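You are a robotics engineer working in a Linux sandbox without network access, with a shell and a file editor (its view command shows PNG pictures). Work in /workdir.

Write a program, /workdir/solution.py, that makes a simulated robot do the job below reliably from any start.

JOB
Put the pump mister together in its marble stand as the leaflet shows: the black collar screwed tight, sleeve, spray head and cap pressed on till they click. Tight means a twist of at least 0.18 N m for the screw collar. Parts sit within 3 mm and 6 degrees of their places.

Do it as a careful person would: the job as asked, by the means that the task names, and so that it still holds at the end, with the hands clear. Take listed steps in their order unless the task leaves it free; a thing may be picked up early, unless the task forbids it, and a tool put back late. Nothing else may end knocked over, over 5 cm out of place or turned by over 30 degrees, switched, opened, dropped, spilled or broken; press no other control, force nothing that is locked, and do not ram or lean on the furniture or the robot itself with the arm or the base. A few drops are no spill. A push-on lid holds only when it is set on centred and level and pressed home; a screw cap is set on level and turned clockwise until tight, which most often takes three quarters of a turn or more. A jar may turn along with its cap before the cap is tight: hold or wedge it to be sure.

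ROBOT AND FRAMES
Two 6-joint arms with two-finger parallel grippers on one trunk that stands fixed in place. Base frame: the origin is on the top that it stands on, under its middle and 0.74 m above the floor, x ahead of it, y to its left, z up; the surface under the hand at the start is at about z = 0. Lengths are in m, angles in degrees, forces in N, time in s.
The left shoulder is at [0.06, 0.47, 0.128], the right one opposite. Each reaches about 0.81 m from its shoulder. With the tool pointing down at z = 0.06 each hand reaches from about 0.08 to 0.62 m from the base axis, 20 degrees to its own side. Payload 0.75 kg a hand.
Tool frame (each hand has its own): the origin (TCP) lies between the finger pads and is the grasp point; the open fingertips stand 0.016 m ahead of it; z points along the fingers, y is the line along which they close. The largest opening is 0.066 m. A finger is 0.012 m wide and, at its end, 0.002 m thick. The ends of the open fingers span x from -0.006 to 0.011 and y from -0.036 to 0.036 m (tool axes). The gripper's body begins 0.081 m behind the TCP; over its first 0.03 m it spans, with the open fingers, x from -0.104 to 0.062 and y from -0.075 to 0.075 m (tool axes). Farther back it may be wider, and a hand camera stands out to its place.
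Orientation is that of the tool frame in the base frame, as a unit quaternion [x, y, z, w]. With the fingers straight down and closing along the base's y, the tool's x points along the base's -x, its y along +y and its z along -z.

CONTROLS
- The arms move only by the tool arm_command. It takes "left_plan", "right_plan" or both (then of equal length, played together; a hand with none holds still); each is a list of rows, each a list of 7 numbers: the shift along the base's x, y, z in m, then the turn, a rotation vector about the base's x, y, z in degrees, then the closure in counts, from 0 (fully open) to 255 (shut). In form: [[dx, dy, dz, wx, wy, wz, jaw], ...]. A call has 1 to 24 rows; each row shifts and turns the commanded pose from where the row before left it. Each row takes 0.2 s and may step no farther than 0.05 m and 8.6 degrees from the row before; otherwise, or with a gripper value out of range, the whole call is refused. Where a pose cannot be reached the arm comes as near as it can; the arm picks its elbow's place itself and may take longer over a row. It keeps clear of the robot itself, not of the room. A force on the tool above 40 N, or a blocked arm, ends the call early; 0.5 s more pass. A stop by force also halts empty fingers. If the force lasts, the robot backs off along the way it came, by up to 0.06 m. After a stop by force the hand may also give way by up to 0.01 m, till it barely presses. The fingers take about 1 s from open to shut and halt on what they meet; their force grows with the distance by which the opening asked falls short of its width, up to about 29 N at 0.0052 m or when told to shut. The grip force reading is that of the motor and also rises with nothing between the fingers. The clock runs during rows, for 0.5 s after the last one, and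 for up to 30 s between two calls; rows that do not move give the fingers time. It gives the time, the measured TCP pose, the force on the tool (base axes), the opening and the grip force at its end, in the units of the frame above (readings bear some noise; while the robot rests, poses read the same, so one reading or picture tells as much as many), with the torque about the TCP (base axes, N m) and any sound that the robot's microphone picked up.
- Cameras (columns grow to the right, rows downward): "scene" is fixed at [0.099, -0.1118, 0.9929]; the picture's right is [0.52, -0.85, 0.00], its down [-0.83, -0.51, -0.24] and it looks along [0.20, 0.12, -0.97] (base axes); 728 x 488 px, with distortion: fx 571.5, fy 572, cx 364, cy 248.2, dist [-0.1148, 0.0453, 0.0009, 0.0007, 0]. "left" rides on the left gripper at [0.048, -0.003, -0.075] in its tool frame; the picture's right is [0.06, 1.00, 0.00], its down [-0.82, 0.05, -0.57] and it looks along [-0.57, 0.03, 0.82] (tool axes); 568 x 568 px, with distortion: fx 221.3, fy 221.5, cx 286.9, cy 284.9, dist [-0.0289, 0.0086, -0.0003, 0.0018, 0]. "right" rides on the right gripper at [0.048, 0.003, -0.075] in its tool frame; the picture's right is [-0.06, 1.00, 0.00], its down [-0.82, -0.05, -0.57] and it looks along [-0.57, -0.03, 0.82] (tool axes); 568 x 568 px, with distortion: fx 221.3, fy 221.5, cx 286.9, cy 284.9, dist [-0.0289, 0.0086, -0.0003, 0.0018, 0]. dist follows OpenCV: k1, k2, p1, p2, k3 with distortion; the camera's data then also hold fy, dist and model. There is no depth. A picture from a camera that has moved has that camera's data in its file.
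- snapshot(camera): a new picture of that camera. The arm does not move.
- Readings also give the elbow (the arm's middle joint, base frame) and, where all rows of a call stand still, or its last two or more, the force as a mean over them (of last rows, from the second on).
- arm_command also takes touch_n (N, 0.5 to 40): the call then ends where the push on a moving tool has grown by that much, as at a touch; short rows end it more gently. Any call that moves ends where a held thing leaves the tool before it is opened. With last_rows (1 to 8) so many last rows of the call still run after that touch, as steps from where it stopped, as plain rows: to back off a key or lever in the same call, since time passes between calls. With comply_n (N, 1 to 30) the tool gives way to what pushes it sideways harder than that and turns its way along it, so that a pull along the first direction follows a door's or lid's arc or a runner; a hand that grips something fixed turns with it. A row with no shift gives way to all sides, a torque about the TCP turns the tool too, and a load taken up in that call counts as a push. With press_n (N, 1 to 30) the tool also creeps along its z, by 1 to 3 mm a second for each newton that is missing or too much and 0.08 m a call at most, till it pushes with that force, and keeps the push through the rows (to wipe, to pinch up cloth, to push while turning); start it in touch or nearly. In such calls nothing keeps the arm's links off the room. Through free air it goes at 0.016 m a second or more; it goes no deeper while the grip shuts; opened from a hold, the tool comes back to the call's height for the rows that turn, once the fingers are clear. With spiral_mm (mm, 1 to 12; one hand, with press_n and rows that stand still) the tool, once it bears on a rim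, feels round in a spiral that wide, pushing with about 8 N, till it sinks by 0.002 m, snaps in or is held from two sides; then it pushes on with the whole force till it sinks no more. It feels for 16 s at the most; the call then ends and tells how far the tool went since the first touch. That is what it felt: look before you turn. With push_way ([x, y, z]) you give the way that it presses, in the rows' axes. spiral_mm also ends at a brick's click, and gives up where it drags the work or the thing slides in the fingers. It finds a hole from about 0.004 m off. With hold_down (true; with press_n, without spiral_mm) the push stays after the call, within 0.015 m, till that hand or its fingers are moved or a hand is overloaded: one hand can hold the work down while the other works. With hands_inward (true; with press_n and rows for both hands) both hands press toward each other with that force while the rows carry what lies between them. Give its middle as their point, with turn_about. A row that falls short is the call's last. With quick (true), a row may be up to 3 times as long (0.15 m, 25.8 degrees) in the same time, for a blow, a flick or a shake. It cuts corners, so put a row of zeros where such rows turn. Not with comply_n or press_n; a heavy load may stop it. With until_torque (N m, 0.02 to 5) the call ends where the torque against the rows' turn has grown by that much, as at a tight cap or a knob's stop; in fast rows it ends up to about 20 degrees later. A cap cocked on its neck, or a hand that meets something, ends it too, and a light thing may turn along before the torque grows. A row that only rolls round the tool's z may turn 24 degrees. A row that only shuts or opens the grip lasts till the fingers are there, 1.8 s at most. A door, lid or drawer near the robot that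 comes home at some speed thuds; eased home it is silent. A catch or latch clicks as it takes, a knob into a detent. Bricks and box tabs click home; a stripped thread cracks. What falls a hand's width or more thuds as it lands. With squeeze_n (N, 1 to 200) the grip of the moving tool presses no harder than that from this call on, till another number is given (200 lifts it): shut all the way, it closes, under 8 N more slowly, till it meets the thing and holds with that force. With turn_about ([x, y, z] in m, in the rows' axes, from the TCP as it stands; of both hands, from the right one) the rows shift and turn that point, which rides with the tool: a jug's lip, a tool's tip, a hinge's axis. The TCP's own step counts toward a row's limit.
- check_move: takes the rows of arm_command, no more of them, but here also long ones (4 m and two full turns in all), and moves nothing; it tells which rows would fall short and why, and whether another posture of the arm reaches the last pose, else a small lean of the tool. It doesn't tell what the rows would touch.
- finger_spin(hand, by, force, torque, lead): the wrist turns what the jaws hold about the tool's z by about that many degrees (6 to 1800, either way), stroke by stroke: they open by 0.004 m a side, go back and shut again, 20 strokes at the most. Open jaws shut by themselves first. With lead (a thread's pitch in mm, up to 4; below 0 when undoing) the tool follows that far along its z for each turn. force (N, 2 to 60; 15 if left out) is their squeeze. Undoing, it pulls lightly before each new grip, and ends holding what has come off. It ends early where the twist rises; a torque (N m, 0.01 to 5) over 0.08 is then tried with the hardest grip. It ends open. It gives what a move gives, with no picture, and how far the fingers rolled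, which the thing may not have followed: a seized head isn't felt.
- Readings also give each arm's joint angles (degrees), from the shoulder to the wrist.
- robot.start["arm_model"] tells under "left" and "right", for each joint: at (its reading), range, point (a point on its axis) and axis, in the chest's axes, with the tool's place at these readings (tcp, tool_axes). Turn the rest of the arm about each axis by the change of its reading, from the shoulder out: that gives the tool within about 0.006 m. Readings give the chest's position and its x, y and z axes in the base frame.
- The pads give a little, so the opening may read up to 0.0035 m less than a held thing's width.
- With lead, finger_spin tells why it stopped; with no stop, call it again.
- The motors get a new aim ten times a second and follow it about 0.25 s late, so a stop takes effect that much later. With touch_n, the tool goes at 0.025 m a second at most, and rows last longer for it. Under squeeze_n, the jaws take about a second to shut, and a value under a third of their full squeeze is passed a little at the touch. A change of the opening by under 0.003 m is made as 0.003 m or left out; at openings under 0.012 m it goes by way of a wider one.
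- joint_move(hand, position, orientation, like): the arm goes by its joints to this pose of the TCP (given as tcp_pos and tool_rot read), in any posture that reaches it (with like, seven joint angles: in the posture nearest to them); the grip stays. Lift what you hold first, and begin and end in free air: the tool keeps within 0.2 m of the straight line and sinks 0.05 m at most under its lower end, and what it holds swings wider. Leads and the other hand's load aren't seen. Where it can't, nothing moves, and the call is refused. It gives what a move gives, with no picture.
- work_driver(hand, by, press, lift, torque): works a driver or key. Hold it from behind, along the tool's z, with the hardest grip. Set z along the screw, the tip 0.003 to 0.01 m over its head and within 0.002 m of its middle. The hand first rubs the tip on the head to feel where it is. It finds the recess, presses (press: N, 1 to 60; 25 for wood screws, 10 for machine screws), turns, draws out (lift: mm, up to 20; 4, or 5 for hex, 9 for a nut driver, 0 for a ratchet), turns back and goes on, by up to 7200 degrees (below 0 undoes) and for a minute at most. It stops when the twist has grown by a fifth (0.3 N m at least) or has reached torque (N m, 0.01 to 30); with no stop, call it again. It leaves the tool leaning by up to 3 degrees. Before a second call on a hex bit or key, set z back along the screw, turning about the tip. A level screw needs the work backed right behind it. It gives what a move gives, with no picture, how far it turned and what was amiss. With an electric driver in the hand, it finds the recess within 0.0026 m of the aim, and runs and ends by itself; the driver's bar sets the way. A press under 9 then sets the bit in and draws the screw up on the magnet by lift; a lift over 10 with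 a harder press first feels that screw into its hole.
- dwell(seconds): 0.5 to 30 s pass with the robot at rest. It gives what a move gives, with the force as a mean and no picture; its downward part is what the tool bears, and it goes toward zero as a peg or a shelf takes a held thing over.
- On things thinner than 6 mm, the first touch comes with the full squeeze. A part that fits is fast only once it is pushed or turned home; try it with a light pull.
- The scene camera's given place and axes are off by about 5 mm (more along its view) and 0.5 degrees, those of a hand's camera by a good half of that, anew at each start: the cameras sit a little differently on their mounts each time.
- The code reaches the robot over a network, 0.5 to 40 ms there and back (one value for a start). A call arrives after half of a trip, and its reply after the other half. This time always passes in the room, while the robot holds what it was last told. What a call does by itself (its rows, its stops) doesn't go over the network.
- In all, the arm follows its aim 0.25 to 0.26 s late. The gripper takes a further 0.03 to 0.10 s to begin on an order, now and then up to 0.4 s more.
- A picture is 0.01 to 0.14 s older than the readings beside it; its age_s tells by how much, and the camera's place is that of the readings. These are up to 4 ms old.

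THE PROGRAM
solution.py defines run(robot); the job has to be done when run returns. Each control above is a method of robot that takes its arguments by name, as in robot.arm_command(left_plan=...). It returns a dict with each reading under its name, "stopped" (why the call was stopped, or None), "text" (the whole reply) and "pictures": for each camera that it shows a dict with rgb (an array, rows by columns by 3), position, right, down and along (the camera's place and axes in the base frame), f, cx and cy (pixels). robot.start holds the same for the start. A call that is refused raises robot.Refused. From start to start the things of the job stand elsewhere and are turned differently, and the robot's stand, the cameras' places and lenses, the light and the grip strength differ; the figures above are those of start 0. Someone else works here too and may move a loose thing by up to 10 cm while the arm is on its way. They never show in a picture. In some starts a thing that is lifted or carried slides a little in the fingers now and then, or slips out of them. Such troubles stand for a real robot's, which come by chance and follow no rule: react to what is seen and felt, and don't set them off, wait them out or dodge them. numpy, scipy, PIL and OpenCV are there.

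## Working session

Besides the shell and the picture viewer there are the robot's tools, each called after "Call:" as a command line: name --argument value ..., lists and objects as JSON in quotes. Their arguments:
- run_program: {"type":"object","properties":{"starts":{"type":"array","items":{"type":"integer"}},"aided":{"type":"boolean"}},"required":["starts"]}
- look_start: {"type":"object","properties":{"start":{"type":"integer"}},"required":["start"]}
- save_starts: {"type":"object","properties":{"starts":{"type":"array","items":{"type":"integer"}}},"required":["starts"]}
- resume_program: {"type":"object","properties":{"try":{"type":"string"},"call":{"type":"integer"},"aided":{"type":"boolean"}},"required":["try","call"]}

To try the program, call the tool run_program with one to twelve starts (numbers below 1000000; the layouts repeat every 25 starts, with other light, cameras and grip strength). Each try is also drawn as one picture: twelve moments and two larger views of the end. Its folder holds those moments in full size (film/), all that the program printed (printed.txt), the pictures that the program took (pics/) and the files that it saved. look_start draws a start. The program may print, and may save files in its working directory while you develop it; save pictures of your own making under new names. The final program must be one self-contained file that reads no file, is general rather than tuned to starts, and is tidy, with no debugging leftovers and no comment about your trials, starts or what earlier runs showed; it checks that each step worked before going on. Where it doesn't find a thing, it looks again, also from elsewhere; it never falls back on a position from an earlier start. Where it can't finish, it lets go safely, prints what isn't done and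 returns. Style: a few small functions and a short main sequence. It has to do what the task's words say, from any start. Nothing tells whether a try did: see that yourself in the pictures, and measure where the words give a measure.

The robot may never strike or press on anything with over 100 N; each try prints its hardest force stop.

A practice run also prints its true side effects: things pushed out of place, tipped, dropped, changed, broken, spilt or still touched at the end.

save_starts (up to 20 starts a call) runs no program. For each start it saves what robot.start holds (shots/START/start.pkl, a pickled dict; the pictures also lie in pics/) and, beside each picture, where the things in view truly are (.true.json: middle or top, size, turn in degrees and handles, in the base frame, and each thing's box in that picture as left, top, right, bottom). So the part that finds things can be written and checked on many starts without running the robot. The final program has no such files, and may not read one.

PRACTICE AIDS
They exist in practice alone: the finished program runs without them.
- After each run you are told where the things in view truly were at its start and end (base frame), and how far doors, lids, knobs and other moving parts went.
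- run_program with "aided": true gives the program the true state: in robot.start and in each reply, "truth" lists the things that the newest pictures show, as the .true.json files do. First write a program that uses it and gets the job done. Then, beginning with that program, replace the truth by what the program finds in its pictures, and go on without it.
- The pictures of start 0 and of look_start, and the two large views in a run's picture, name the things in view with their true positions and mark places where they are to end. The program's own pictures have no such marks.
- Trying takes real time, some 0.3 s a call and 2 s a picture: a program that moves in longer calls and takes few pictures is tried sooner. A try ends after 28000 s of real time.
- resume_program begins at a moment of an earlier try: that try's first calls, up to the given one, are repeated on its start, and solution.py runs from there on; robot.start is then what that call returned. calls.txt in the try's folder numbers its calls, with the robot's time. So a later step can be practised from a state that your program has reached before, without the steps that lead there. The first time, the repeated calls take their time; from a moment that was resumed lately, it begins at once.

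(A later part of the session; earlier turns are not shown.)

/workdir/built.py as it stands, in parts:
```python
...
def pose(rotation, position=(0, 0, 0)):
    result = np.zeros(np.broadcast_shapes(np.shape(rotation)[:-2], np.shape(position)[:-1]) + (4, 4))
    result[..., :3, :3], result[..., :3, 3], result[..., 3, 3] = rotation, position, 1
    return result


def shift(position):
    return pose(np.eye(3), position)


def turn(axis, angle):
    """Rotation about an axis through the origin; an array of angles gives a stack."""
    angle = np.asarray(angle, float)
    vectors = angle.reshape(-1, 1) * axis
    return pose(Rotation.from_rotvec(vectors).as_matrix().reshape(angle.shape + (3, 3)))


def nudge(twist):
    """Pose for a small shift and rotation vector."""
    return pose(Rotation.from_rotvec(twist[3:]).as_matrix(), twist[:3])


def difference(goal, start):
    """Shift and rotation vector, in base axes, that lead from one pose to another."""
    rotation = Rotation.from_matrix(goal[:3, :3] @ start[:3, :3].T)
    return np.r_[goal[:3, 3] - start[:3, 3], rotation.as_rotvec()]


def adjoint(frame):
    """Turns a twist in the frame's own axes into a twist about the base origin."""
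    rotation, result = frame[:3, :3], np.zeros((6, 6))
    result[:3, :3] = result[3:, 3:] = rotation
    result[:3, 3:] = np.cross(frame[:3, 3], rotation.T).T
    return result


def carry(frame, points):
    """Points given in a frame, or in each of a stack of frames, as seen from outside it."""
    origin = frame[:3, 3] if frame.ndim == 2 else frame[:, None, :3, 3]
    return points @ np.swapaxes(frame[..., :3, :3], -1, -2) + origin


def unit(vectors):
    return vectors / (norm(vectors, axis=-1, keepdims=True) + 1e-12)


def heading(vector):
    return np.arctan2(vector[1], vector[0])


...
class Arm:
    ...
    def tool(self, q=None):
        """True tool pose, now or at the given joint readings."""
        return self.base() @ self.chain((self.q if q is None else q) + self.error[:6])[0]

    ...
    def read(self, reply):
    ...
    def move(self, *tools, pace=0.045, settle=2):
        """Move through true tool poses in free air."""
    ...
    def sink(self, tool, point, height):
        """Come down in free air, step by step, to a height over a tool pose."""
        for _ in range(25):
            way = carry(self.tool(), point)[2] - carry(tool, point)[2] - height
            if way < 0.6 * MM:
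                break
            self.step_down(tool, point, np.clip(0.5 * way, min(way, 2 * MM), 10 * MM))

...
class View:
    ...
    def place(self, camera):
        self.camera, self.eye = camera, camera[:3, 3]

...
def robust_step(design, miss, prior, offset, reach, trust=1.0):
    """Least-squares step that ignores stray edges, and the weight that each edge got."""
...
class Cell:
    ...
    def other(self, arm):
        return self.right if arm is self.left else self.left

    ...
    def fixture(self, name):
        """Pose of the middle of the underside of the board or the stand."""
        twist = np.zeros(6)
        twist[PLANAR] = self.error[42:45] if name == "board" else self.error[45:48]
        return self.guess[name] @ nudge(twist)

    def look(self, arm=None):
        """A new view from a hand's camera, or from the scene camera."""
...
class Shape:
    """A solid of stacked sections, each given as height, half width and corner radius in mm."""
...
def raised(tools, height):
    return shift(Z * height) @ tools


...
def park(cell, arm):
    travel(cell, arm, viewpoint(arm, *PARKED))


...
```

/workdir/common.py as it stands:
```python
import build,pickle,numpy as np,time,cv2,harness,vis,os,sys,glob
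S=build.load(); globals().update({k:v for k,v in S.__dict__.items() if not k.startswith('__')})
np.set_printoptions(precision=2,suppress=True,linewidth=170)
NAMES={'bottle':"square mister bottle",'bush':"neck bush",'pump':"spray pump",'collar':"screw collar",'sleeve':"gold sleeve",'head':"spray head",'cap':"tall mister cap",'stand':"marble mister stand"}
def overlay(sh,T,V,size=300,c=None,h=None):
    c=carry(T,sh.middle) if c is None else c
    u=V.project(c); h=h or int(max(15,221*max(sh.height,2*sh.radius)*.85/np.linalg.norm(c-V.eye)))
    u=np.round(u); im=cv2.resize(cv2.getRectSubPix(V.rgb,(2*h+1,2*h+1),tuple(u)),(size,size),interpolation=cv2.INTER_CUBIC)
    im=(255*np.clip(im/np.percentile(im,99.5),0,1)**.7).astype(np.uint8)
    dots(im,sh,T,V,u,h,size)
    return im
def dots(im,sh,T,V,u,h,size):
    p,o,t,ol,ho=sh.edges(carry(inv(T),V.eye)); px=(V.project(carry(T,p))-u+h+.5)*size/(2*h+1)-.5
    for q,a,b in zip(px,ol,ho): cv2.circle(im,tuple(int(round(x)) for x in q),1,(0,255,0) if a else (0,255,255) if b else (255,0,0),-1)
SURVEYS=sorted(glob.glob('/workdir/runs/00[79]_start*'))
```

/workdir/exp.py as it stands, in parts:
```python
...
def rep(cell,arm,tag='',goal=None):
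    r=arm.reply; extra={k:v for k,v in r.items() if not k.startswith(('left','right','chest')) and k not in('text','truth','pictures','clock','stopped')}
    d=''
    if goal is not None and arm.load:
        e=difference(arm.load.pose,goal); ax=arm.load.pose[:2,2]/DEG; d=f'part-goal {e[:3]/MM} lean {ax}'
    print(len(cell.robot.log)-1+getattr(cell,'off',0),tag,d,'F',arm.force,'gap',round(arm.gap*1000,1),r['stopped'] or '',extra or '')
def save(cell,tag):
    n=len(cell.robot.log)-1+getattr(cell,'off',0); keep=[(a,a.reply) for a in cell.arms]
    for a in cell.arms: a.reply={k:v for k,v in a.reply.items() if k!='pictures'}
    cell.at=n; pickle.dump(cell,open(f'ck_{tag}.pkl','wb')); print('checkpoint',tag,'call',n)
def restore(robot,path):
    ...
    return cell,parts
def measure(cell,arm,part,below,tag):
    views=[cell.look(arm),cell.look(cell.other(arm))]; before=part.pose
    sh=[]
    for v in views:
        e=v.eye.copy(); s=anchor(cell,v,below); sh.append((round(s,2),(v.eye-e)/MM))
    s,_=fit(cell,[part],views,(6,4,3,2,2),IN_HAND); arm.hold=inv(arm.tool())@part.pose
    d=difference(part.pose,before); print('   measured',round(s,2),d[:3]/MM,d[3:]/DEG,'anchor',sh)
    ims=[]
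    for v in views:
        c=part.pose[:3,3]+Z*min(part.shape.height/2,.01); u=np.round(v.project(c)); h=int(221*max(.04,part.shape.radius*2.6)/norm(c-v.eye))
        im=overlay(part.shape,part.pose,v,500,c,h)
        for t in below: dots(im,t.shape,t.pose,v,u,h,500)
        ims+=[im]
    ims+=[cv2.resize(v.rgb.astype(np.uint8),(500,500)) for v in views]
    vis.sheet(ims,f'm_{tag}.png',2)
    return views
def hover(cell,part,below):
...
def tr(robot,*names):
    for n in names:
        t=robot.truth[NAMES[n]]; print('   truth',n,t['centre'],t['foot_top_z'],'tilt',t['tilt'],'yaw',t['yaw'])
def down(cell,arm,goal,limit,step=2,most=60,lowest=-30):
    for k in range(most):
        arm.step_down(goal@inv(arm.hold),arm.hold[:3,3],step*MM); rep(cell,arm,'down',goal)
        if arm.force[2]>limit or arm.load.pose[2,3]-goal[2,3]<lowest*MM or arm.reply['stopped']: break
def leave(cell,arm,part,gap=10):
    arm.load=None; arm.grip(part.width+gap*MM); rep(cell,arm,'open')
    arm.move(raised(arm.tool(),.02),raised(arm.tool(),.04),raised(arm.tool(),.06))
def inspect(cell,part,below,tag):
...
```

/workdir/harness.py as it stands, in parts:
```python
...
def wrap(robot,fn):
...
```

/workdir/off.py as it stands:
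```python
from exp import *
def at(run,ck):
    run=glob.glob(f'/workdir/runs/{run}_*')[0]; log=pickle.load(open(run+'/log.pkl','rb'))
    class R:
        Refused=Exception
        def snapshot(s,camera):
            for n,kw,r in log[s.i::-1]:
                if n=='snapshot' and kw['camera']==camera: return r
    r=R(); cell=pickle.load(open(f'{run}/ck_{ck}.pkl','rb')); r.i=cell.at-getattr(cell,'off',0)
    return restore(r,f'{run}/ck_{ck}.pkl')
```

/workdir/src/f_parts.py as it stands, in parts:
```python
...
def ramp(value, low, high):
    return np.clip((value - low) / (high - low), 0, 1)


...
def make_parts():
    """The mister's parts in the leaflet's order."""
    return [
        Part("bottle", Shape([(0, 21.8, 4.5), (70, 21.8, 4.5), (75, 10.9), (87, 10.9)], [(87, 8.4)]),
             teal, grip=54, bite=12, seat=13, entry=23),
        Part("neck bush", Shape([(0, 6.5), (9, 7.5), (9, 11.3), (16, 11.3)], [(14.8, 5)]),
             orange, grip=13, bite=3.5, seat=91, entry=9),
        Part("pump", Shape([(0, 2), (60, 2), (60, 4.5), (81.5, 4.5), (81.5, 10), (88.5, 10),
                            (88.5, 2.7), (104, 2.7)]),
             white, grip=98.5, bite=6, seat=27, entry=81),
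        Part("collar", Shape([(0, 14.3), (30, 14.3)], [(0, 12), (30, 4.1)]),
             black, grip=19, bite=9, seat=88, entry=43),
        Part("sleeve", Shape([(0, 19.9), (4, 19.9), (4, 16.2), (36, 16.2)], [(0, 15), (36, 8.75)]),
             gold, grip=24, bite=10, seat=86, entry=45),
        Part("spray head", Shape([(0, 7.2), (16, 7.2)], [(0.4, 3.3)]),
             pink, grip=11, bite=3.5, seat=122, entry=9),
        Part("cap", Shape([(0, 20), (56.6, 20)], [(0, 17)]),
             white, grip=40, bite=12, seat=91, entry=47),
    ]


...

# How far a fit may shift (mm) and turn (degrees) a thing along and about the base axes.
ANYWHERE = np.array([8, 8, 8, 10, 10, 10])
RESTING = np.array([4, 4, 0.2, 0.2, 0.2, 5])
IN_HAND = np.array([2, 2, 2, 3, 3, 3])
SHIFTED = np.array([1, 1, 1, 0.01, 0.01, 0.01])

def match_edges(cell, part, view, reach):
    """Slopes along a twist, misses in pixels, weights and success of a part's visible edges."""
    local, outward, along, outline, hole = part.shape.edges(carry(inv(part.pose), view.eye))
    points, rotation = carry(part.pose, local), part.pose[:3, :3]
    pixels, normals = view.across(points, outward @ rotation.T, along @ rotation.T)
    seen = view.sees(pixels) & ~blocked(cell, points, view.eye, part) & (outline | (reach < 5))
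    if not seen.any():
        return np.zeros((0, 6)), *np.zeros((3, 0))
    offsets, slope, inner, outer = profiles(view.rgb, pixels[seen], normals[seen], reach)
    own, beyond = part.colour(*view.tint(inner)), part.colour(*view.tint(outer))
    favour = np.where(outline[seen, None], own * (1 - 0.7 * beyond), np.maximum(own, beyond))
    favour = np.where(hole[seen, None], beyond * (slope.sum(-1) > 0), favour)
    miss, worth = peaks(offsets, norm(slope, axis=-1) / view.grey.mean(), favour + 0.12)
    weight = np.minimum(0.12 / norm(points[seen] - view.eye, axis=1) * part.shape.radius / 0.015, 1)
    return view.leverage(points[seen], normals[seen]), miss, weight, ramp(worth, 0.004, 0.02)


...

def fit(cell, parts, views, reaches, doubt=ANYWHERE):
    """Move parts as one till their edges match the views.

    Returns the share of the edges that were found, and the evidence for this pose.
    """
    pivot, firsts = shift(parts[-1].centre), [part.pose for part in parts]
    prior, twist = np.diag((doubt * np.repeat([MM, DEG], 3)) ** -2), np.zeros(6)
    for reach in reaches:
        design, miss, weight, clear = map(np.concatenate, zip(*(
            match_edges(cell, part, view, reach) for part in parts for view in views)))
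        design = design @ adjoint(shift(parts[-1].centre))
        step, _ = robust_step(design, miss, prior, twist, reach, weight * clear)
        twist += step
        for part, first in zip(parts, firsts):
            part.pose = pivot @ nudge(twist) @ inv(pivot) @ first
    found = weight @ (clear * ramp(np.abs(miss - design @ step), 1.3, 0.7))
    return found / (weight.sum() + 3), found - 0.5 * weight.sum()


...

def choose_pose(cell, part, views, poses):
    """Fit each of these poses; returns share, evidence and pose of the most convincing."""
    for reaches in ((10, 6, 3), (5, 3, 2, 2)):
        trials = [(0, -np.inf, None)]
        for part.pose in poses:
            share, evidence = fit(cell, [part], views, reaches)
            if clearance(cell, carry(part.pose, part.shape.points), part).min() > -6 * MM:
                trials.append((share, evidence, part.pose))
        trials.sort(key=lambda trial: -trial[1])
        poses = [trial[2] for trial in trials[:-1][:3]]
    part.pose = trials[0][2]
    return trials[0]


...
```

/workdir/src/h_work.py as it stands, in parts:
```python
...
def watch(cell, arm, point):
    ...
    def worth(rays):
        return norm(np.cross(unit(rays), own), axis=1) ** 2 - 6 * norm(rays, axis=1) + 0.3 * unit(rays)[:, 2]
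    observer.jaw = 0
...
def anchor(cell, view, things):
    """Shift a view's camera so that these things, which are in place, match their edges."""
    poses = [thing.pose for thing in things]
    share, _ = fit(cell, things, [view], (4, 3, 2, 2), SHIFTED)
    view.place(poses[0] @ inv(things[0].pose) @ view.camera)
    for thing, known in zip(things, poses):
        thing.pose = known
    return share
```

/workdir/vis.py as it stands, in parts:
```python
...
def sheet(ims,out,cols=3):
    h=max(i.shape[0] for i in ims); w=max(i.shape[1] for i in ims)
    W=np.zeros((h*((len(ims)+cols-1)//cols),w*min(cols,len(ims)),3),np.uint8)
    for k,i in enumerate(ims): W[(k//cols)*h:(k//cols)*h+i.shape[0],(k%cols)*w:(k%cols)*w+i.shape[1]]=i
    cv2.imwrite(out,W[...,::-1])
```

View /workdir/v/a.png

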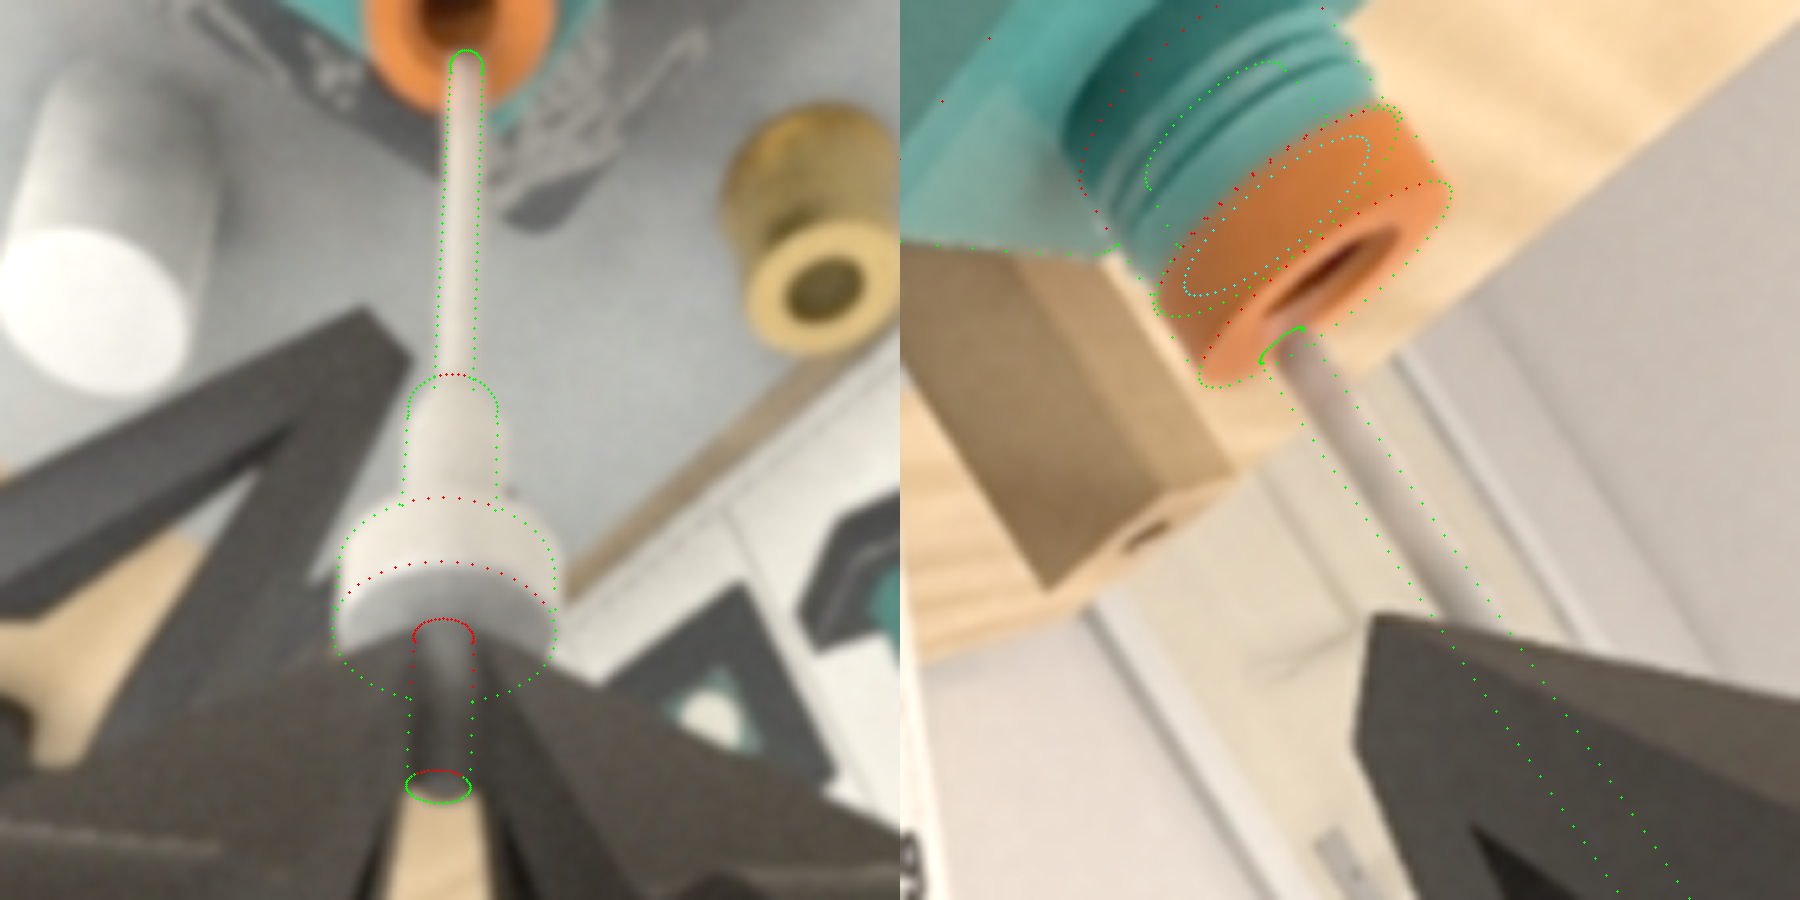

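```bash
cd /workdir; python3 - <<'E'
s=open('src/f_parts.py').read()
s=s.replace('''Shape([(0, 2), (60, 2), (60, 4.5), (81.5, 4.5), (81.5, 10), (88.5, 10),
                            (88.5, 2.7), (104, 2.7)])''','''Shape([(0, 1.9), (58, 1.9), (63, 4.6), (81.5, 4.6), (81.5, 10), (88.5, 10),
                            (88.5, 2.7), (104, 2.7)])''')
s=s.replace('''# How far a fit may shift (mm) and turn (degrees) a thing along and about the base axes.''','''# How far a fit may shift (mm) and turn (degrees) a thing along and about its pivot's axes.''')
s=s.replace("IN_HAND = np.array([2, 2, 2, 3, 3, 3])","IN_HAND = np.array([3, 1.5, 3, 1, 4, 2])").replace("SHIFTED = np.array([1, 1, 1, 0.01","SHIFTED = np.array([2.5, 2.5, 2.5, 0.01")
s=s.replace("def fit(cell, parts, views, reaches, doubt=ANYWHERE):","def fit(cell, parts, views, reaches, doubt=ANYWHERE, pivot=None):")
s=s.replace("    pivot, firsts = shift(parts[-1].centre), [part.pose for part in parts]\n","    pivot = shift(parts[-1].centre) if pivot is None else pivot\n    firsts = [part.pose for part in parts]\n")
s=s.replace("design = design @ adjoint(shift(parts[-1].centre))","design = design @ adjoint(pivot)")
s=s.replace("def choose_pose(cell, part, views, poses):","def choose_pose(cell, part, views, poses, *freedom):").replace("share, evidence = fit(cell, [part], views, reaches)","share, evidence = fit(cell, [part], views, reaches, *freedom)")
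open('src/f_parts.py','w').write(s)
s=open('src/h_work.py').read()
s=s.replace("(4, 3, 2, 2), SHIFTED","(14, 9, 5, 3, 2), SHIFTED").replace("+ 0.3 * unit(rays)[:, 2]","- (unit(rays)[:, 2] + 0.5) ** 2")
s+='''

def measure_hold(cell, arm, work):
    """Measure, against the work below it, how a part sits in the hand; returns how well it matched."""
    part, views = arm.load, [cell.look(each) for each in cell.arms]
    for view in views:
        anchor(cell, view, work)
    pad = arm.tool() @ shift(Z * (16.5 - part.bite) * MM)
    poses = [pad @ turn(Y, angle * DEG) @ inv(pad) @ part.pose for angle in (0, -3, 3, -7, 7)]
    share, _, found = choose_pose(cell, part, views, poses, IN_HAND, pad)
    part.pose = poses[0] if found is None else found
    arm.hold = inv(arm.tool()) @ part.pose
    return share
'''
open('src/h_work.py','w').write(s)
s=open('exp.py').read()
a=s.index("def measure("); b=s.index("    ims=[]",a)
s=s[:a]+'''_anchor=S.anchor; SEEN=[]
def anchor_(cell,v,work):
    e=v.eye.copy(); s=_anchor(cell,v,work); SEEN.append((v,round(float(s),2),(v.eye-e)/MM)); return s
S.anchor=anchor_
def measure(cell,arm,part,below,tag):
    before=part.pose; s=measure_hold(cell,arm,below); views=[x[0] for x in SEEN[-2:]]
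    d=difference(part.pose,before); print('   measured',round(s,2),d[:3]/MM,d[3:]/DEG,'anchor',[x[1:] for x in SEEN[-2:]],'pose',part.pose[:3,3]/MM)
'''+s[b:]
open('exp.py','w').write(s)
E
cat > t12.py <<'E'
from off import *
cell,parts=at('014','hover'); p=parts[2]
t=time.time(); measure(cell,cell.left,p,parts[:2],'x'); print(time.time()-t,p.pose[:2,2]/DEG)
measure(cell,cell.left,p,parts[:2],'x'); print(time.time()-t,p.pose[:2,2]/DEG)
cell,parts=at('012','hover'); p=parts[1]
measure(cell,cell.left,p,parts[:1],'y'); print(p.pose[:2,2]/DEG)
cell,parts=at('011','hover'); p=parts[0]
measure(cell,cell.right,p,cell.things[:1],'z'); print(p.pose[:2,2]/DEG)
E
python3 t12.py
```

```text
   measured 0.53 [ 0.46 -0.15  1.73] [-1.69 -1.55 -0.42] anchor [(0.8, array([ 0.89, -0.25, -0.58])), (0.82, array([0.35, 4.33, 0.76]))] pose [340.18 -58.31 120.88]
0.7169625759124756 [ 0.88 -2.49]
   measured 0.54 [ 2.43 -4.37  0.97] [-3.46 -2.01 -0.01] anchor [(0.8, array([ 0.89, -0.25, -0.59])), (0.81, array([0.35, 4.32, 0.76]))] pose [342.61 -62.68 121.85]
1.4384143352508545 [-1.14  0.98]
   measured 0.7 [0.09 0.27 0.  ] [ 0.26 -0.1  -0.14] anchor [(0.55, array([ 0.42, -0.96, -1.04])), (0.81, array([-0.34,  1.21,  1.41]))] pose [338.64 -59.61 116.27]
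[ 1.   -1.06]
   measured 0.67 [-0.43  0.88  4.28] [ 0.36  0.14 -0.37] anchor [(0.67, array([ 0.52,  3.39, -2.94])), (0.54, array([ 0.18,  0.39, -0.55]))] pose [339.48 -58.97  55.64]
[-0.04 -0.32]
```

```bash
cd /workdir; python3 - <<'E'
s=open('src/f_parts.py').read()
s=s.replace("SHIFTED = np.array([2.5, 2.5, 2.5, 0.01","SHIFTED = np.array([1.5, 1.5, 0.2, 0.01")
open('src/f_parts.py','w').write(s)
s=open('src/h_work.py').read()
s=s.replace("(14, 9, 5, 3, 2), SHIFTED","(8, 6, 4, 3, 2), SHIFTED, view.camera")
open('src/h_work.py','w').write(s)
E
python3 t12.py; python3 -c "
import cv2,numpy as np
cv2.imwrite('v/a.png',np.r_[cv2.imread('m_x.png')[:500],cv2.imread('m_z.png')[:500]])"; rm m_?.png
```

```text
   measured 0.52 [ 0.16 -0.14  2.01] [-1.34 -1.11 -0.26] anchor [(0.79, array([0.6 , 0.08, 0.42])), (0.61, array([-0.84,  1.02,  1.9 ]))] pose [339.88 -58.31 121.15]
0.7118051052093506 [ 1.33 -2.83]
   measured 0.52 [ 0.01 -0.01  0.01] [-0.02 -0.01 -0.01] anchor [(0.79, array([0.6 , 0.08, 0.42])), (0.61, array([-0.84,  1.02,  1.9 ]))] pose [339.89 -58.32 121.16]
1.4091615676879883 [ 1.31 -2.82]
   measured 0.63 [-0.33 -0.28  0.05] [-0.13  0.37  0.27] anchor [(0.53, array([-0.39, -0.38,  0.11])), (0.81, array([-0.45,  0.54,  1.62]))] pose [338.23 -60.16 116.31]
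[ 1.47 -0.66]
   measured 0.53 [-0.64  1.48  2.93] [ 0.92 -0.17  0.27] anchor [(0.38, array([-1.14,  0.38,  0.6 ])), (0.59, array([-0.22,  0.52,  0.52]))] pose [339.27 -58.38  54.29]
[-0.34 -0.87]
```

View /workdir/v/a.png

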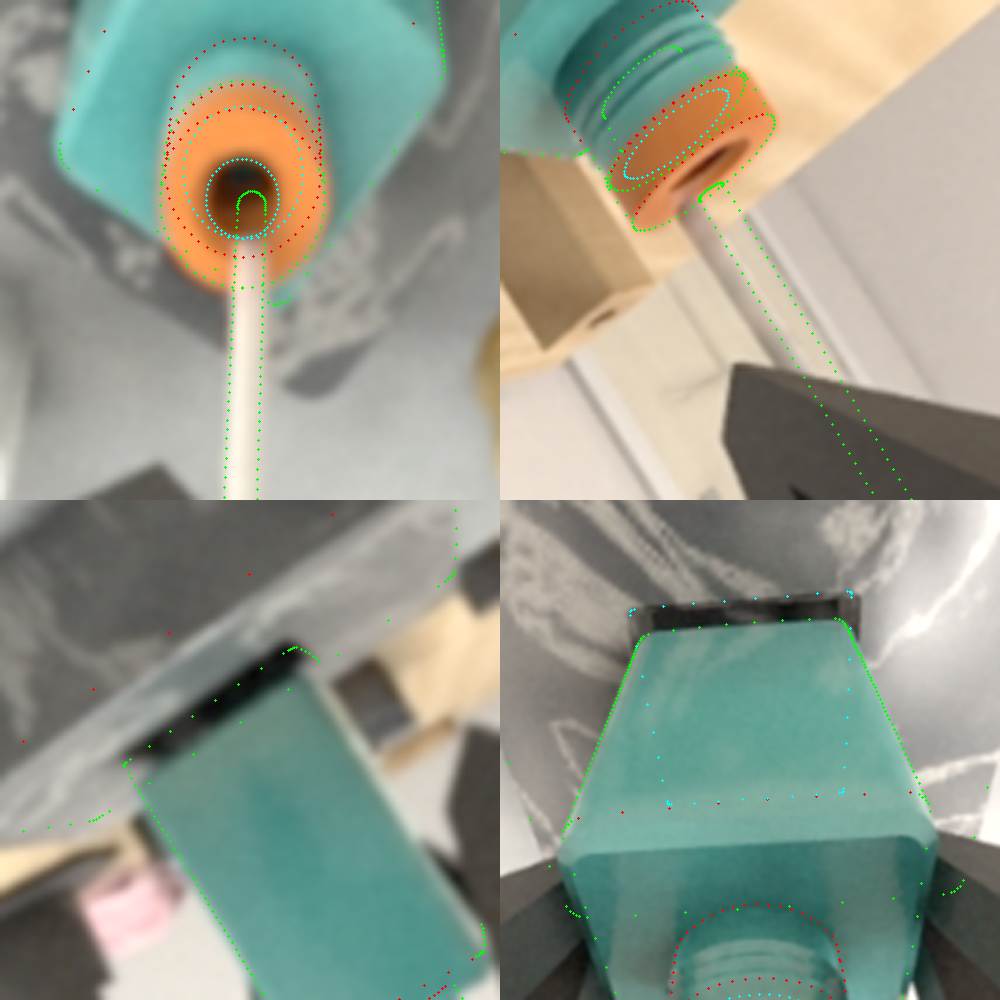

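```bash
cd /workdir; cat > t12.py <<'E'
from off import *
cell,parts=at('014','hover'); b=parts[0]
ims=[]
sh=Shape([(0, 22, 4), (70, 22, 4), (73, 19,2),(73, 10.9), (87, 10.9)], [(87, 8.4)]); b.shape=sh
for a in cell.arms:
    v=cell.look(a); poses=[t.pose for t in parts[:2]]
    s=fit(cell,parts[:2],[v],(14,10,6,4,2,2),np.array([3,3,3,.01,.01,.01])); e=v.eye.copy(); v.place(poses[0]@inv(parts[0].pose)@v.camera)
    for t,k in zip(parts,poses): t.pose=k
    print(s,(v.eye-e)/MM)
    ims.append(overlay(sh,b.pose,v,750,carry(b.pose,Z*.065),70 if a.side=='right' else 45))
cell,parts=at('012','bush'); b=parts[0]; b.shape=sh;parts[1].pose=cell.fixture('stand')@shift(Z*91*MM)
for a in cell.arms:
    v=cell.look(a); poses=[t.pose for t in parts[:2]]
    s=fit(cell,parts[:2],[v],(14,10,6,4,2,2),np.array([3,3,3,.01,.01,.01])); e=v.eye.copy(); v.place(poses[0]@inv(parts[0].pose)@v.camera)
    for t,k in zip(parts,poses): t.pose=k
    print(s,(v.eye-e)/MM)
    ims.append(overlay(sh,b.pose,v,750,carry(b.pose,Z*.065),70))
vis.sheet(ims,'v/a.png',2)
E
python3 t12.py
```

```text
(np.float64(0.6735074429748916), np.float64(38.35745077817538)) [0.68 0.44 1.08]
(np.float64(0.6837135165582556), np.float64(41.39703214387123)) [0.02 3.   1.24]
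(np.float64(0.6597647374460536), np.float64(40.74956127254275)) [0.23 0.61 0.76]
(np.float64(0.6795764746703867), np.float64(35.78077687284518)) [0.27 0.64 1.74]
```

View /workdir/v/a.png

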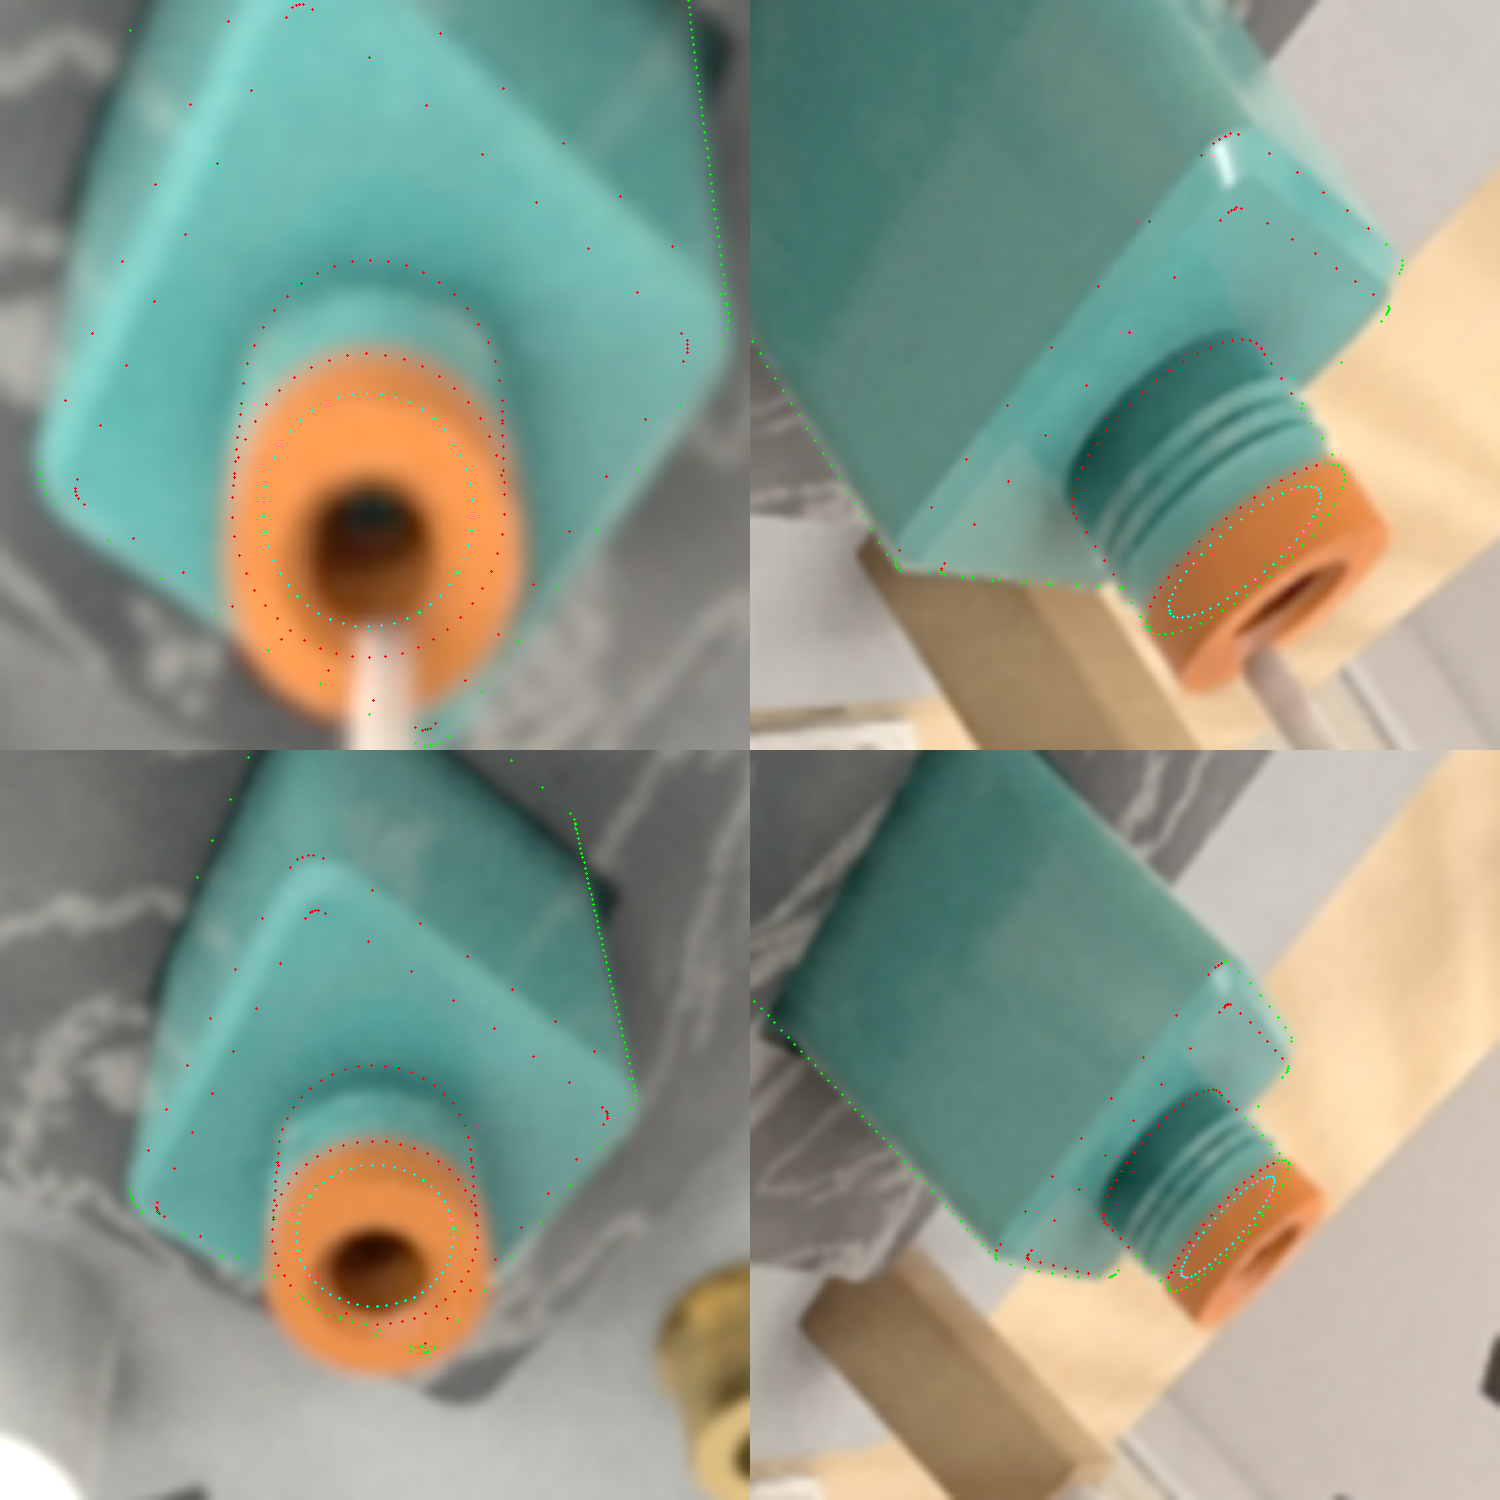

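```bash
cd /workdir; python3 - <<'E'
s=open('src/f_parts.py').read()
s=s.replace("[(0, 21.8, 4.5), (70, 21.8, 4.5), (75, 10.9), (87, 10.9)], [(87, 8.4)]","[(0, 21.9, 4.5), (70.3, 21.9, 4.5), (72, 20.4, 3), (74.5, 10.9), (87, 10.9)], [(87, 8.4)]")
open('src/f_parts.py','w').write(s)
s=open('src/h_work.py').read()
s=s.replace('''    share, _, found = choose_pose(cell, part, views, poses, IN_HAND, pad)
    part.pose = poses[0] if found is None else found
''','''    if choose_pose(cell, part, views[:1], poses, IN_HAND, pad)[2] is None:
        part.pose = poses[0]
    share, _ = fit(cell, [part], views, (4, 3, 2, 2), IN_HAND / 2, pad)
''').replace("[cell.look(each) for each in cell.arms]","[cell.look(arm), cell.look(cell.other(arm))]")
open('src/h_work.py','w').write(s)
E
cat > t12.py <<'E'
from off import *
cell,parts=at('014','hover'); p=parts[2]
t=time.time(); measure(cell,cell.left,p,parts[:2],'x'); print(time.time()-t,p.pose[:2,2]/DEG)
measure(cell,cell.left,p,parts[:2],'x'); print(time.time()-t,p.pose[:2,2]/DEG)
cell,parts=at('012','hover'); p=parts[1]
measure(cell,cell.left,p,parts[:1],'y'); print(p.pose[:2,2]/DEG)
cell,parts=at('011','hover'); p=parts[0]
measure(cell,cell.right,p,cell.things[:1],'z'); print(p.pose[:2,2]/DEG)
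E
python3 t12.py
cat > solution.py <<'E'
import sys; sys.path.insert(0,'/workdir')
from exp import *
def main(robot):
    cell,parts=restore(robot,'/workdir/runs/014_start5/ck_hover.pkl')
    part=parts[2]; below=parts[:2]; arm=cell.left
    goal=cell.fixture('stand')@shift(Z*part.seat*MM); goal=goal@turn(Z,heading((inv(goal)@part.pose)[:3,0]))
    arm.move(raised(arm.tool(),.015))
    for h in (92,86):
        measure(cell,arm,part,below,f'p{h}'); arm.move(raised(goal@inv(arm.hold),h*MM),pace=.005); rep(cell,arm,'moved',goal); tr(robot,'pump')
    measure(cell,arm,part,below,'p3'); tr(robot,'pump')
    arm.sink(goal@inv(arm.hold),arm.hold[:3,3],.03); rep(cell,arm,'sunk',goal)
    measure(cell,arm,part,below,'p4'); tr(robot,'pump')
    down(cell,arm,goal,14,3); save(cell,'down')
    leave(cell,arm,part); inspect(cell,part,below,'pump'); tr(robot,'pump','bush'); save(cell,'pump')
def run(robot): harness.wrap(robot,main)
E
```

```text
   measured 0.46 [-1.71  3.22  1.53] [ 1.07  0.3  -0.23] anchor [(0.7, array([0.62, 0.15, 0.37])), (0.62, array([-0.75,  1.  ,  2.16]))] pose [338.02 -54.95 120.67]
0.5481321811676025 [ 2.73 -5.24]
   measured 0.4 [-0.02  0.32  0.76] [-0.41 -0.43 -0.14] anchor [(0.69, array([0.62, 0.16, 0.35])), (0.62, array([-0.74,  0.99,  2.16]))] pose [337.99 -54.63 121.43]
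1.0836682319641113 [ 2.3  -4.84]
   measured 0.62 [-1.35  3.03  3.18] [ 0.99 -0.79 -0.89] anchor [(0.51, array([-0.29, -0.31,  0.14])), (0.83, array([-0.42,  0.51,  1.63]))] pose [337.2  -56.85 119.45]
[ 0.28 -1.8 ]
   measured 0.59 [-0.83  1.23  5.13] [ 0.34  0.17 -0.57] anchor [(0.59, array([-0.22,  0.52,  0.52])), (0.38, array([-1.14,  0.38,  0.6 ]))] pose [339.08 -58.62  56.49]
[-0.  -0.3]
```

Call:
resume_program --try "014_start5" --call 152 --aided true

```text
start 5: the program ran to its end; ended at 267 s after 44 calls; force stops 0; side effects: none; picture: runs/015_start5/film.png
truly, at the start (base frame, m): square mister bottle middle [0.21, 0.079, 0.056], turned -145.0 degrees; neck bush middle [0.415, 0.145, 0.02], turned -156.0 degrees; spray pump middle [0.425, 0.065, 0.07], turned 90.0 degrees; screw collar middle [0.433, -0.341, 0.015], turned 27.0 degrees; gold sleeve middle [0.457, -0.094, 0.03], turned 138.0 degrees; spray head middle [0.291, -0.321, 0.008], turned -127.0 degrees; tall mister cap middle [0.323, -0.172, 0.041], turned -153.0 degrees; marble mister stand middle [0.34, -0.06, 0.03], turned -90.0 degrees; mister work board middle [0.35, -0.06, 0.049], turned -90.0 degrees; mister leaflet middle [0.61, -0.06, 0.133], turned -90.0 degrees; black sock tray middle [0.285, -0.525, 0.018], turned -90.0 degrees
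truly, at the end (base frame, m): square mister bottle middle [0.341, -0.061, 0.069], turned 180.0 degrees; neck bush middle [0.341, -0.061, 0.111], turned 180.0 degrees; spray pump middle [0.341, -0.061, 0.091], turned 82.0 degrees; gold sleeve middle [0.457, -0.094, 0.03], turned 138.0 degrees; spray head middle [0.291, -0.321, 0.008], turned -127.0 degrees; tall mister cap middle [0.323, -0.172, 0.041], turned -153.0 degrees; marble mister stand middle [0.34, -0.06, 0.03], turned -90.0 degrees; mister work board middle [0.35, -0.06, 0.049], turned -90.0 degrees; mister leaflet middle [0.61, -0.06, 0.133], turned -90.0 degrees; black sock tray middle [0.285, -0.525, 0.018], turned -90.0 degrees
```

```bash
cd /workdir; cat runs/015_start5/dev.txt
```

```text
   measured 0.55 [ 3.09 -4.72  2.82] [-4.73 -3.23 -0.4 ] anchor [(0.68, array([0.5 , 0.06, 0.41])), (0.65, array([-0.53,  0.79,  2.19]))] pose [344.33 -63.48 136.6 ]
156 moved part-goal [-0.22 -0.43 86.65] lean [ 0.26 -0.28] F [  8.9 -15.3   5.3] gap 4.8  
   truth pump [0.34, -0.06, 0.177] [0.125, 0.229] tilt 1 yaw 82.0
   measured 0.49 [-1.07  1.17  2.44] [-1.48 -0.5   0.23] anchor [(0.65, array([ 0.28, -0.08,  0.33])), (0.63, array([-0.54,  0.79,  2.21]))] pose [337.98 -59.11 128.09]
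159 moved part-goal [ 0.13 -0.23 90.06] lean [-0.11  0.1 ] F [-6.9 12.  -5.3] gap 4.8  
   truth pump [0.342, -0.062, 0.178] [0.125, 0.23] tilt 2 yaw 82.0
   measured 0.55 [ 0.5  -0.63 -0.25] [-0.16 -0.24 -0.1 ] anchor [(0.68, array([0.35, 0.01, 0.3 ])), (0.63, array([-0.59,  0.85,  2.26]))] pose [339.91 -60.71 128.81]
   truth pump [0.342, -0.062, 0.178] [0.125, 0.23] tilt 2 yaw 82.0
170 sunk part-goal [-1.05 -0.07 30.58] lean [0.11 0.24] F [ 2.2 -4.4 -1.5] gap 4.8  
   measured 0.36 [-1.81  2.79 -0.72] [2.04 1.34 0.04] anchor [(0.66, array([ 0.49,  0.33, -0.03])), (0.65, array([-0.54,  0.83,  2.28]))] pose [336.41 -57.14  68.86]
   truth pump [0.34, -0.061, 0.119] [0.066, 0.171] tilt 2 yaw 82.0
173 down part-goal [-0.29  1.42 25.73] lean [ 0.8  -1.54] F [  8.3 -13.6   2.3] gap 4.8  
174 down part-goal [-0.83  0.55 22.22] lean [ 0.59 -0.93] F [  7.6 -12.8   1.6] gap 4.8  
175 down part-goal [-1.03  0.14 20.35] lean [ 0.32 -0.47] F [ 5.8 -8.8  1. ] gap 4.8  
176 down part-goal [-0.74 -0.02 16.06] lean [ 0.23 -0.41] F [  7.1 -13.4   1.8] gap 4.8  
177 down part-goal [-0.38 -0.07 12.7 ] lean [ 0.1  -0.25] F [  6.1 -12.6   1.7] gap 4.8  
178 down part-goal [-0.68 -0.08 10.89] lean [ 0.14 -0.14] F [  6.6 -12.4   0.8] gap 4.8  
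179 down part-goal [-0.65  0.58  7.9 ] lean [ 0.1  -0.25] F [  6.3 -12.9   0.7] gap 4.8  
180 down part-goal [-0.18 -1.04  4.31] lean [0.1  0.38] F [  6.7 -12.4   1. ] gap 4.8  
181 down part-goal [-0.1  -0.44  4.11] lean [0.01 0.28] F [ 4.  -8.6 -1.7] gap 4.8  
182 down part-goal [-0.36  0.12  2.19] lean [0.09 0.19] F [  5.4 -11.6   2.2] gap 4.8  
183 down part-goal [ 0.05 -0.79  2.61] lean [-0.04  0.4 ] F [ 3.7 -6.5  2.1] gap 4.8  
184 down part-goal [ 0.64 -1.58  2.69] lean [-0.36  0.8 ] F [ 4.4 -8.9  6.1] gap 4.8  
185 down part-goal [ 0.52 -1.47  2.71] lean [-0.34  0.74] F [ 1.7 -4.4  2.9] gap 4.8  
186 down part-goal [ 0.68 -0.83  2.24] lean [-0.49  0.71] F [-0.5  1.4  2.2] gap 4.8  
187 down part-goal [ 0.3  -0.34  2.  ] lean [-0.32  0.56] F [-0.5 -1.3  3.8] gap 4.8  
188 down part-goal [ 0.73 -1.17  2.02] lean [-0.47  0.78] F [-3.9  6.3  5.9] gap 4.8  
189 down part-goal [ 0.83 -1.17  1.92] lean [-0.47  0.78] F [-0.6  1.3  9.9] gap 4.8  
190 down part-goal [ 0.83 -1.17  1.92] lean [-0.47  0.78] F [-0.5  2.9  9.9] gap 4.8  
191 down part-goal [ 0.79 -0.88  1.92] lean [-0.43  0.63] F [-3.5  8.   8.7] gap 4.8  
192 down part-goal [ 0.54 -1.13  1.96] lean [-0.24  0.73] F [-1.5  1.3 14.6] gap 4.8  
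checkpoint down call 192
193 open  F [-0.3 -1.2 13.2] gap 14.0  
   inspected (np.float64(0.6772663179649844), np.float64(37.27374726512804)) [np.float64(0.67), np.float64(0.59)] [ 1.26  2.06 -2.01] pose [341.07 -58.93  38.96] lean [-1.16 -0.33]
   truth pump [0.341, -0.061, 0.091] [0.039, 0.143] tilt 0 yaw 82.0
   truth bush [0.341, -0.061, 0.111] [0.103, 0.119] tilt 0 yaw 180.0
checkpoint pump call 196
calls 45 real 61
```

```bash
cd /workdir; python3 - <<'E'
s=open('src/f_parts.py').read()
s=s.replace('''    """Slopes along a twist, misses in pixels, weights and success of a part's visible edges."""''','''    """For each visible edge: slopes along a twist, miss in pixels, weight, clearness, outline or not."""''')
s=s.replace("return np.zeros((0, 6)), *np.zeros((3, 0))","return np.zeros((0, 6)), *np.zeros((4, 0))")
s=s.replace("miss, weight, ramp(worth, 0.004, 0.02)\n","miss, weight, ramp(worth, 0.004, 0.02), outline[seen]\n")
a=s.index("    prior, twist = np.diag((doubt"); b=s.index("    found = weight @")
s=s[:a]+'''    # Blur makes things look fatter or thinner, so each view's outline may be off as a whole.
    prior = np.diag(np.r_[doubt * np.repeat([MM, DEG], 3), np.full(len(views), 0.6)] ** -2)
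    twist = np.zeros(len(prior))
    for reach in reaches:
        edges = [match_edges(cell, part, view, reach) for view in views for part in parts]
        which = np.repeat(np.arange(len(edges)) // len(parts), [len(each[1]) for each in edges])
        design, miss, weight, clear, outline = map(np.concatenate, zip(*edges))
        design = np.c_[design @ adjoint(pivot), np.eye(len(views))[which] * outline[:, None]]
        step, _ = robust_step(design, miss, prior, twist, reach, weight * clear)
        twist[:6] += step[:6]
        for part, first in zip(parts, firsts):
            part.pose = pivot @ nudge(twist[:6]) @ inv(pivot) @ first
'''+s[b:]
s=s.replace("IN_HAND = np.array([3, 1.5, 3, 1, 4, 2])","IN_HAND = np.array([1.5, 1, 1.5, 1, 4, 2])")
open('src/f_parts.py','w').write(s)
s=open('src/h_work.py').read()
s=s.replace("(4, 3, 2, 2), IN_HAND / 2, pad","(5, 4, 3, 2, 2), IN_HAND, pad")
open('src/h_work.py','w').write(s)
s=open('exp.py').read()
s=s.replace('''    before=part.pose; s=measure_hold(cell,arm,below); views=[x[0] for x in SEEN[-2:]]
''','''    live=hasattr(cell.robot,'_r')
    if live:
        for a in cell.arms: a.reply={k:v for k,v in a.reply.items() if k!='pictures'}
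        blob=pickle.dumps((cell,arm,part,below))
    before=part.pose; s=measure_hold(cell,arm,below); views=[x[0] for x in SEEN[-2:]]
    if live: pickle.dump((blob,{kw['camera']:r for n,kw,r in cell.robot.log[-2:]},dict(cell.robot.truth)),open(f'meas_{tag}.pkl','wb'))
''').replace("NAMES[n]","NAMES[n.split()[-1]]")
open('exp.py','w').write(s)
E
python3 t12.py; rm m_?.png
```

```text
   measured 0.43 [ 2.45 -5.31 -0.26] [-2.23 -1.27 -0.11] anchor [(0.7, array([0.64, 0.21, 0.34])), (0.63, array([-0.69,  0.94,  2.14]))] pose [342.17 -63.48 118.89]
0.5449695587158203 [ 1.18 -1.93]
   measured 0.42 [-0.01  0.24 -0.22] [ 0.37  0.1  -0.12] anchor [(0.7, array([0.64, 0.21, 0.33])), (0.63, array([-0.7 ,  0.95,  2.15]))] pose [342.16 -63.24 118.67]
1.082921028137207 [ 1.27 -2.31]
   measured 0.72 [0.68 0.46 0.3 ] [ 0.73 -0.81 -0.82] anchor [(0.51, array([-0.16, -0.27,  0.18])), (0.83, array([-0.5 ,  0.58,  1.6 ]))] pose [339.23 -59.42 116.57]
[ 0.27 -1.54]
   measured 0.66 [-0.49  1.6   4.34] [ 0.62 -0.05 -0.46] anchor [(0.59, array([-0.05,  0.52,  0.48])), (0.37, array([-1.11,  0.41, -0.22]))] pose [339.43 -58.26  55.7 ]
[-0.23 -0.57]
```

```bash
cd /workdir; cat > solution.py <<'E'
import sys; sys.path.insert(0,'/workdir')
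from exp import *
def main(robot):
    cell,parts=restore(robot,'/workdir/runs/015_start5/ck_pump.pkl')
    parts[2].pose=cell.fixture('stand')@shift(Z*27*MM)
    for a in cell.arms: park(cell,a)
    part=parts[3]; below=parts[:3]
    arm,goal=hover(cell,part,below); save(cell,'hover'); tr(robot,'collar','bottle')
    arm.sink(goal@inv(arm.hold),arm.hold[:3,3],.022); rep(cell,arm,'sunk',goal)
    measure(cell,arm,part,below,'c3'); tr(robot,'collar')
    down(cell,arm,goal,9,2); measure(cell,arm,part,below,'c4'); tr(robot,'collar','bottle')
    park(cell,cell.left); save(cell,'down')
def run(robot): harness.wrap(robot,main)
E
```

```text
(no output)
```

Call:
resume_program --try "015_start5" --call 196 --aided true

```text
start 5: the program ran to its end; ended at 299 s after 15 calls; force stops 0; side effects: mister collar is still touched; picture: runs/016_start5/film.png
truly, at the start (base frame, m): square mister bottle middle [0.21, 0.079, 0.056], turned -145.0 degrees; neck bush middle [0.415, 0.145, 0.02], turned -156.0 degrees; spray pump middle [0.425, 0.065, 0.07], turned 90.0 degrees; screw collar middle [0.433, -0.341, 0.015], turned 27.0 degrees; gold sleeve middle [0.457, -0.094, 0.03], turned 138.0 degrees; spray head middle [0.291, -0.321, 0.008], turned -127.0 degrees; tall mister cap middle [0.323, -0.172, 0.041], turned -153.0 degrees; marble mister stand middle [0.34, -0.06, 0.03], turned -90.0 degrees; mister work board middle [0.35, -0.06, 0.049], turned -90.0 degrees; mister leaflet middle [0.61, -0.06, 0.133], turned -90.0 degrees; black sock tray middle [0.285, -0.525, 0.018], turned -90.0 degrees
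truly, at the end (base frame, m): square mister bottle middle [0.341, -0.061, 0.069], turned 180.0 degrees; neck bush middle [0.341, -0.061, 0.111], turned 180.0 degrees; spray pump middle [0.341, -0.061, 0.091], turned 82.0 degrees; screw collar middle [0.342, -0.061, 0.177], turned 64.0 degrees; gold sleeve middle [0.457, -0.094, 0.03], turned 138.0 degrees; spray head middle [0.291, -0.321, 0.008], turned -127.0 degrees; tall mister cap middle [0.323, -0.172, 0.041], turned -153.0 degrees; marble mister stand middle [0.34, -0.06, 0.03], turned -90.0 degrees; mister work board middle [0.35, -0.06, 0.049], turned -90.0 degrees; mister leaflet middle [0.61, -0.06, 0.133], turned -90.0 degrees
```

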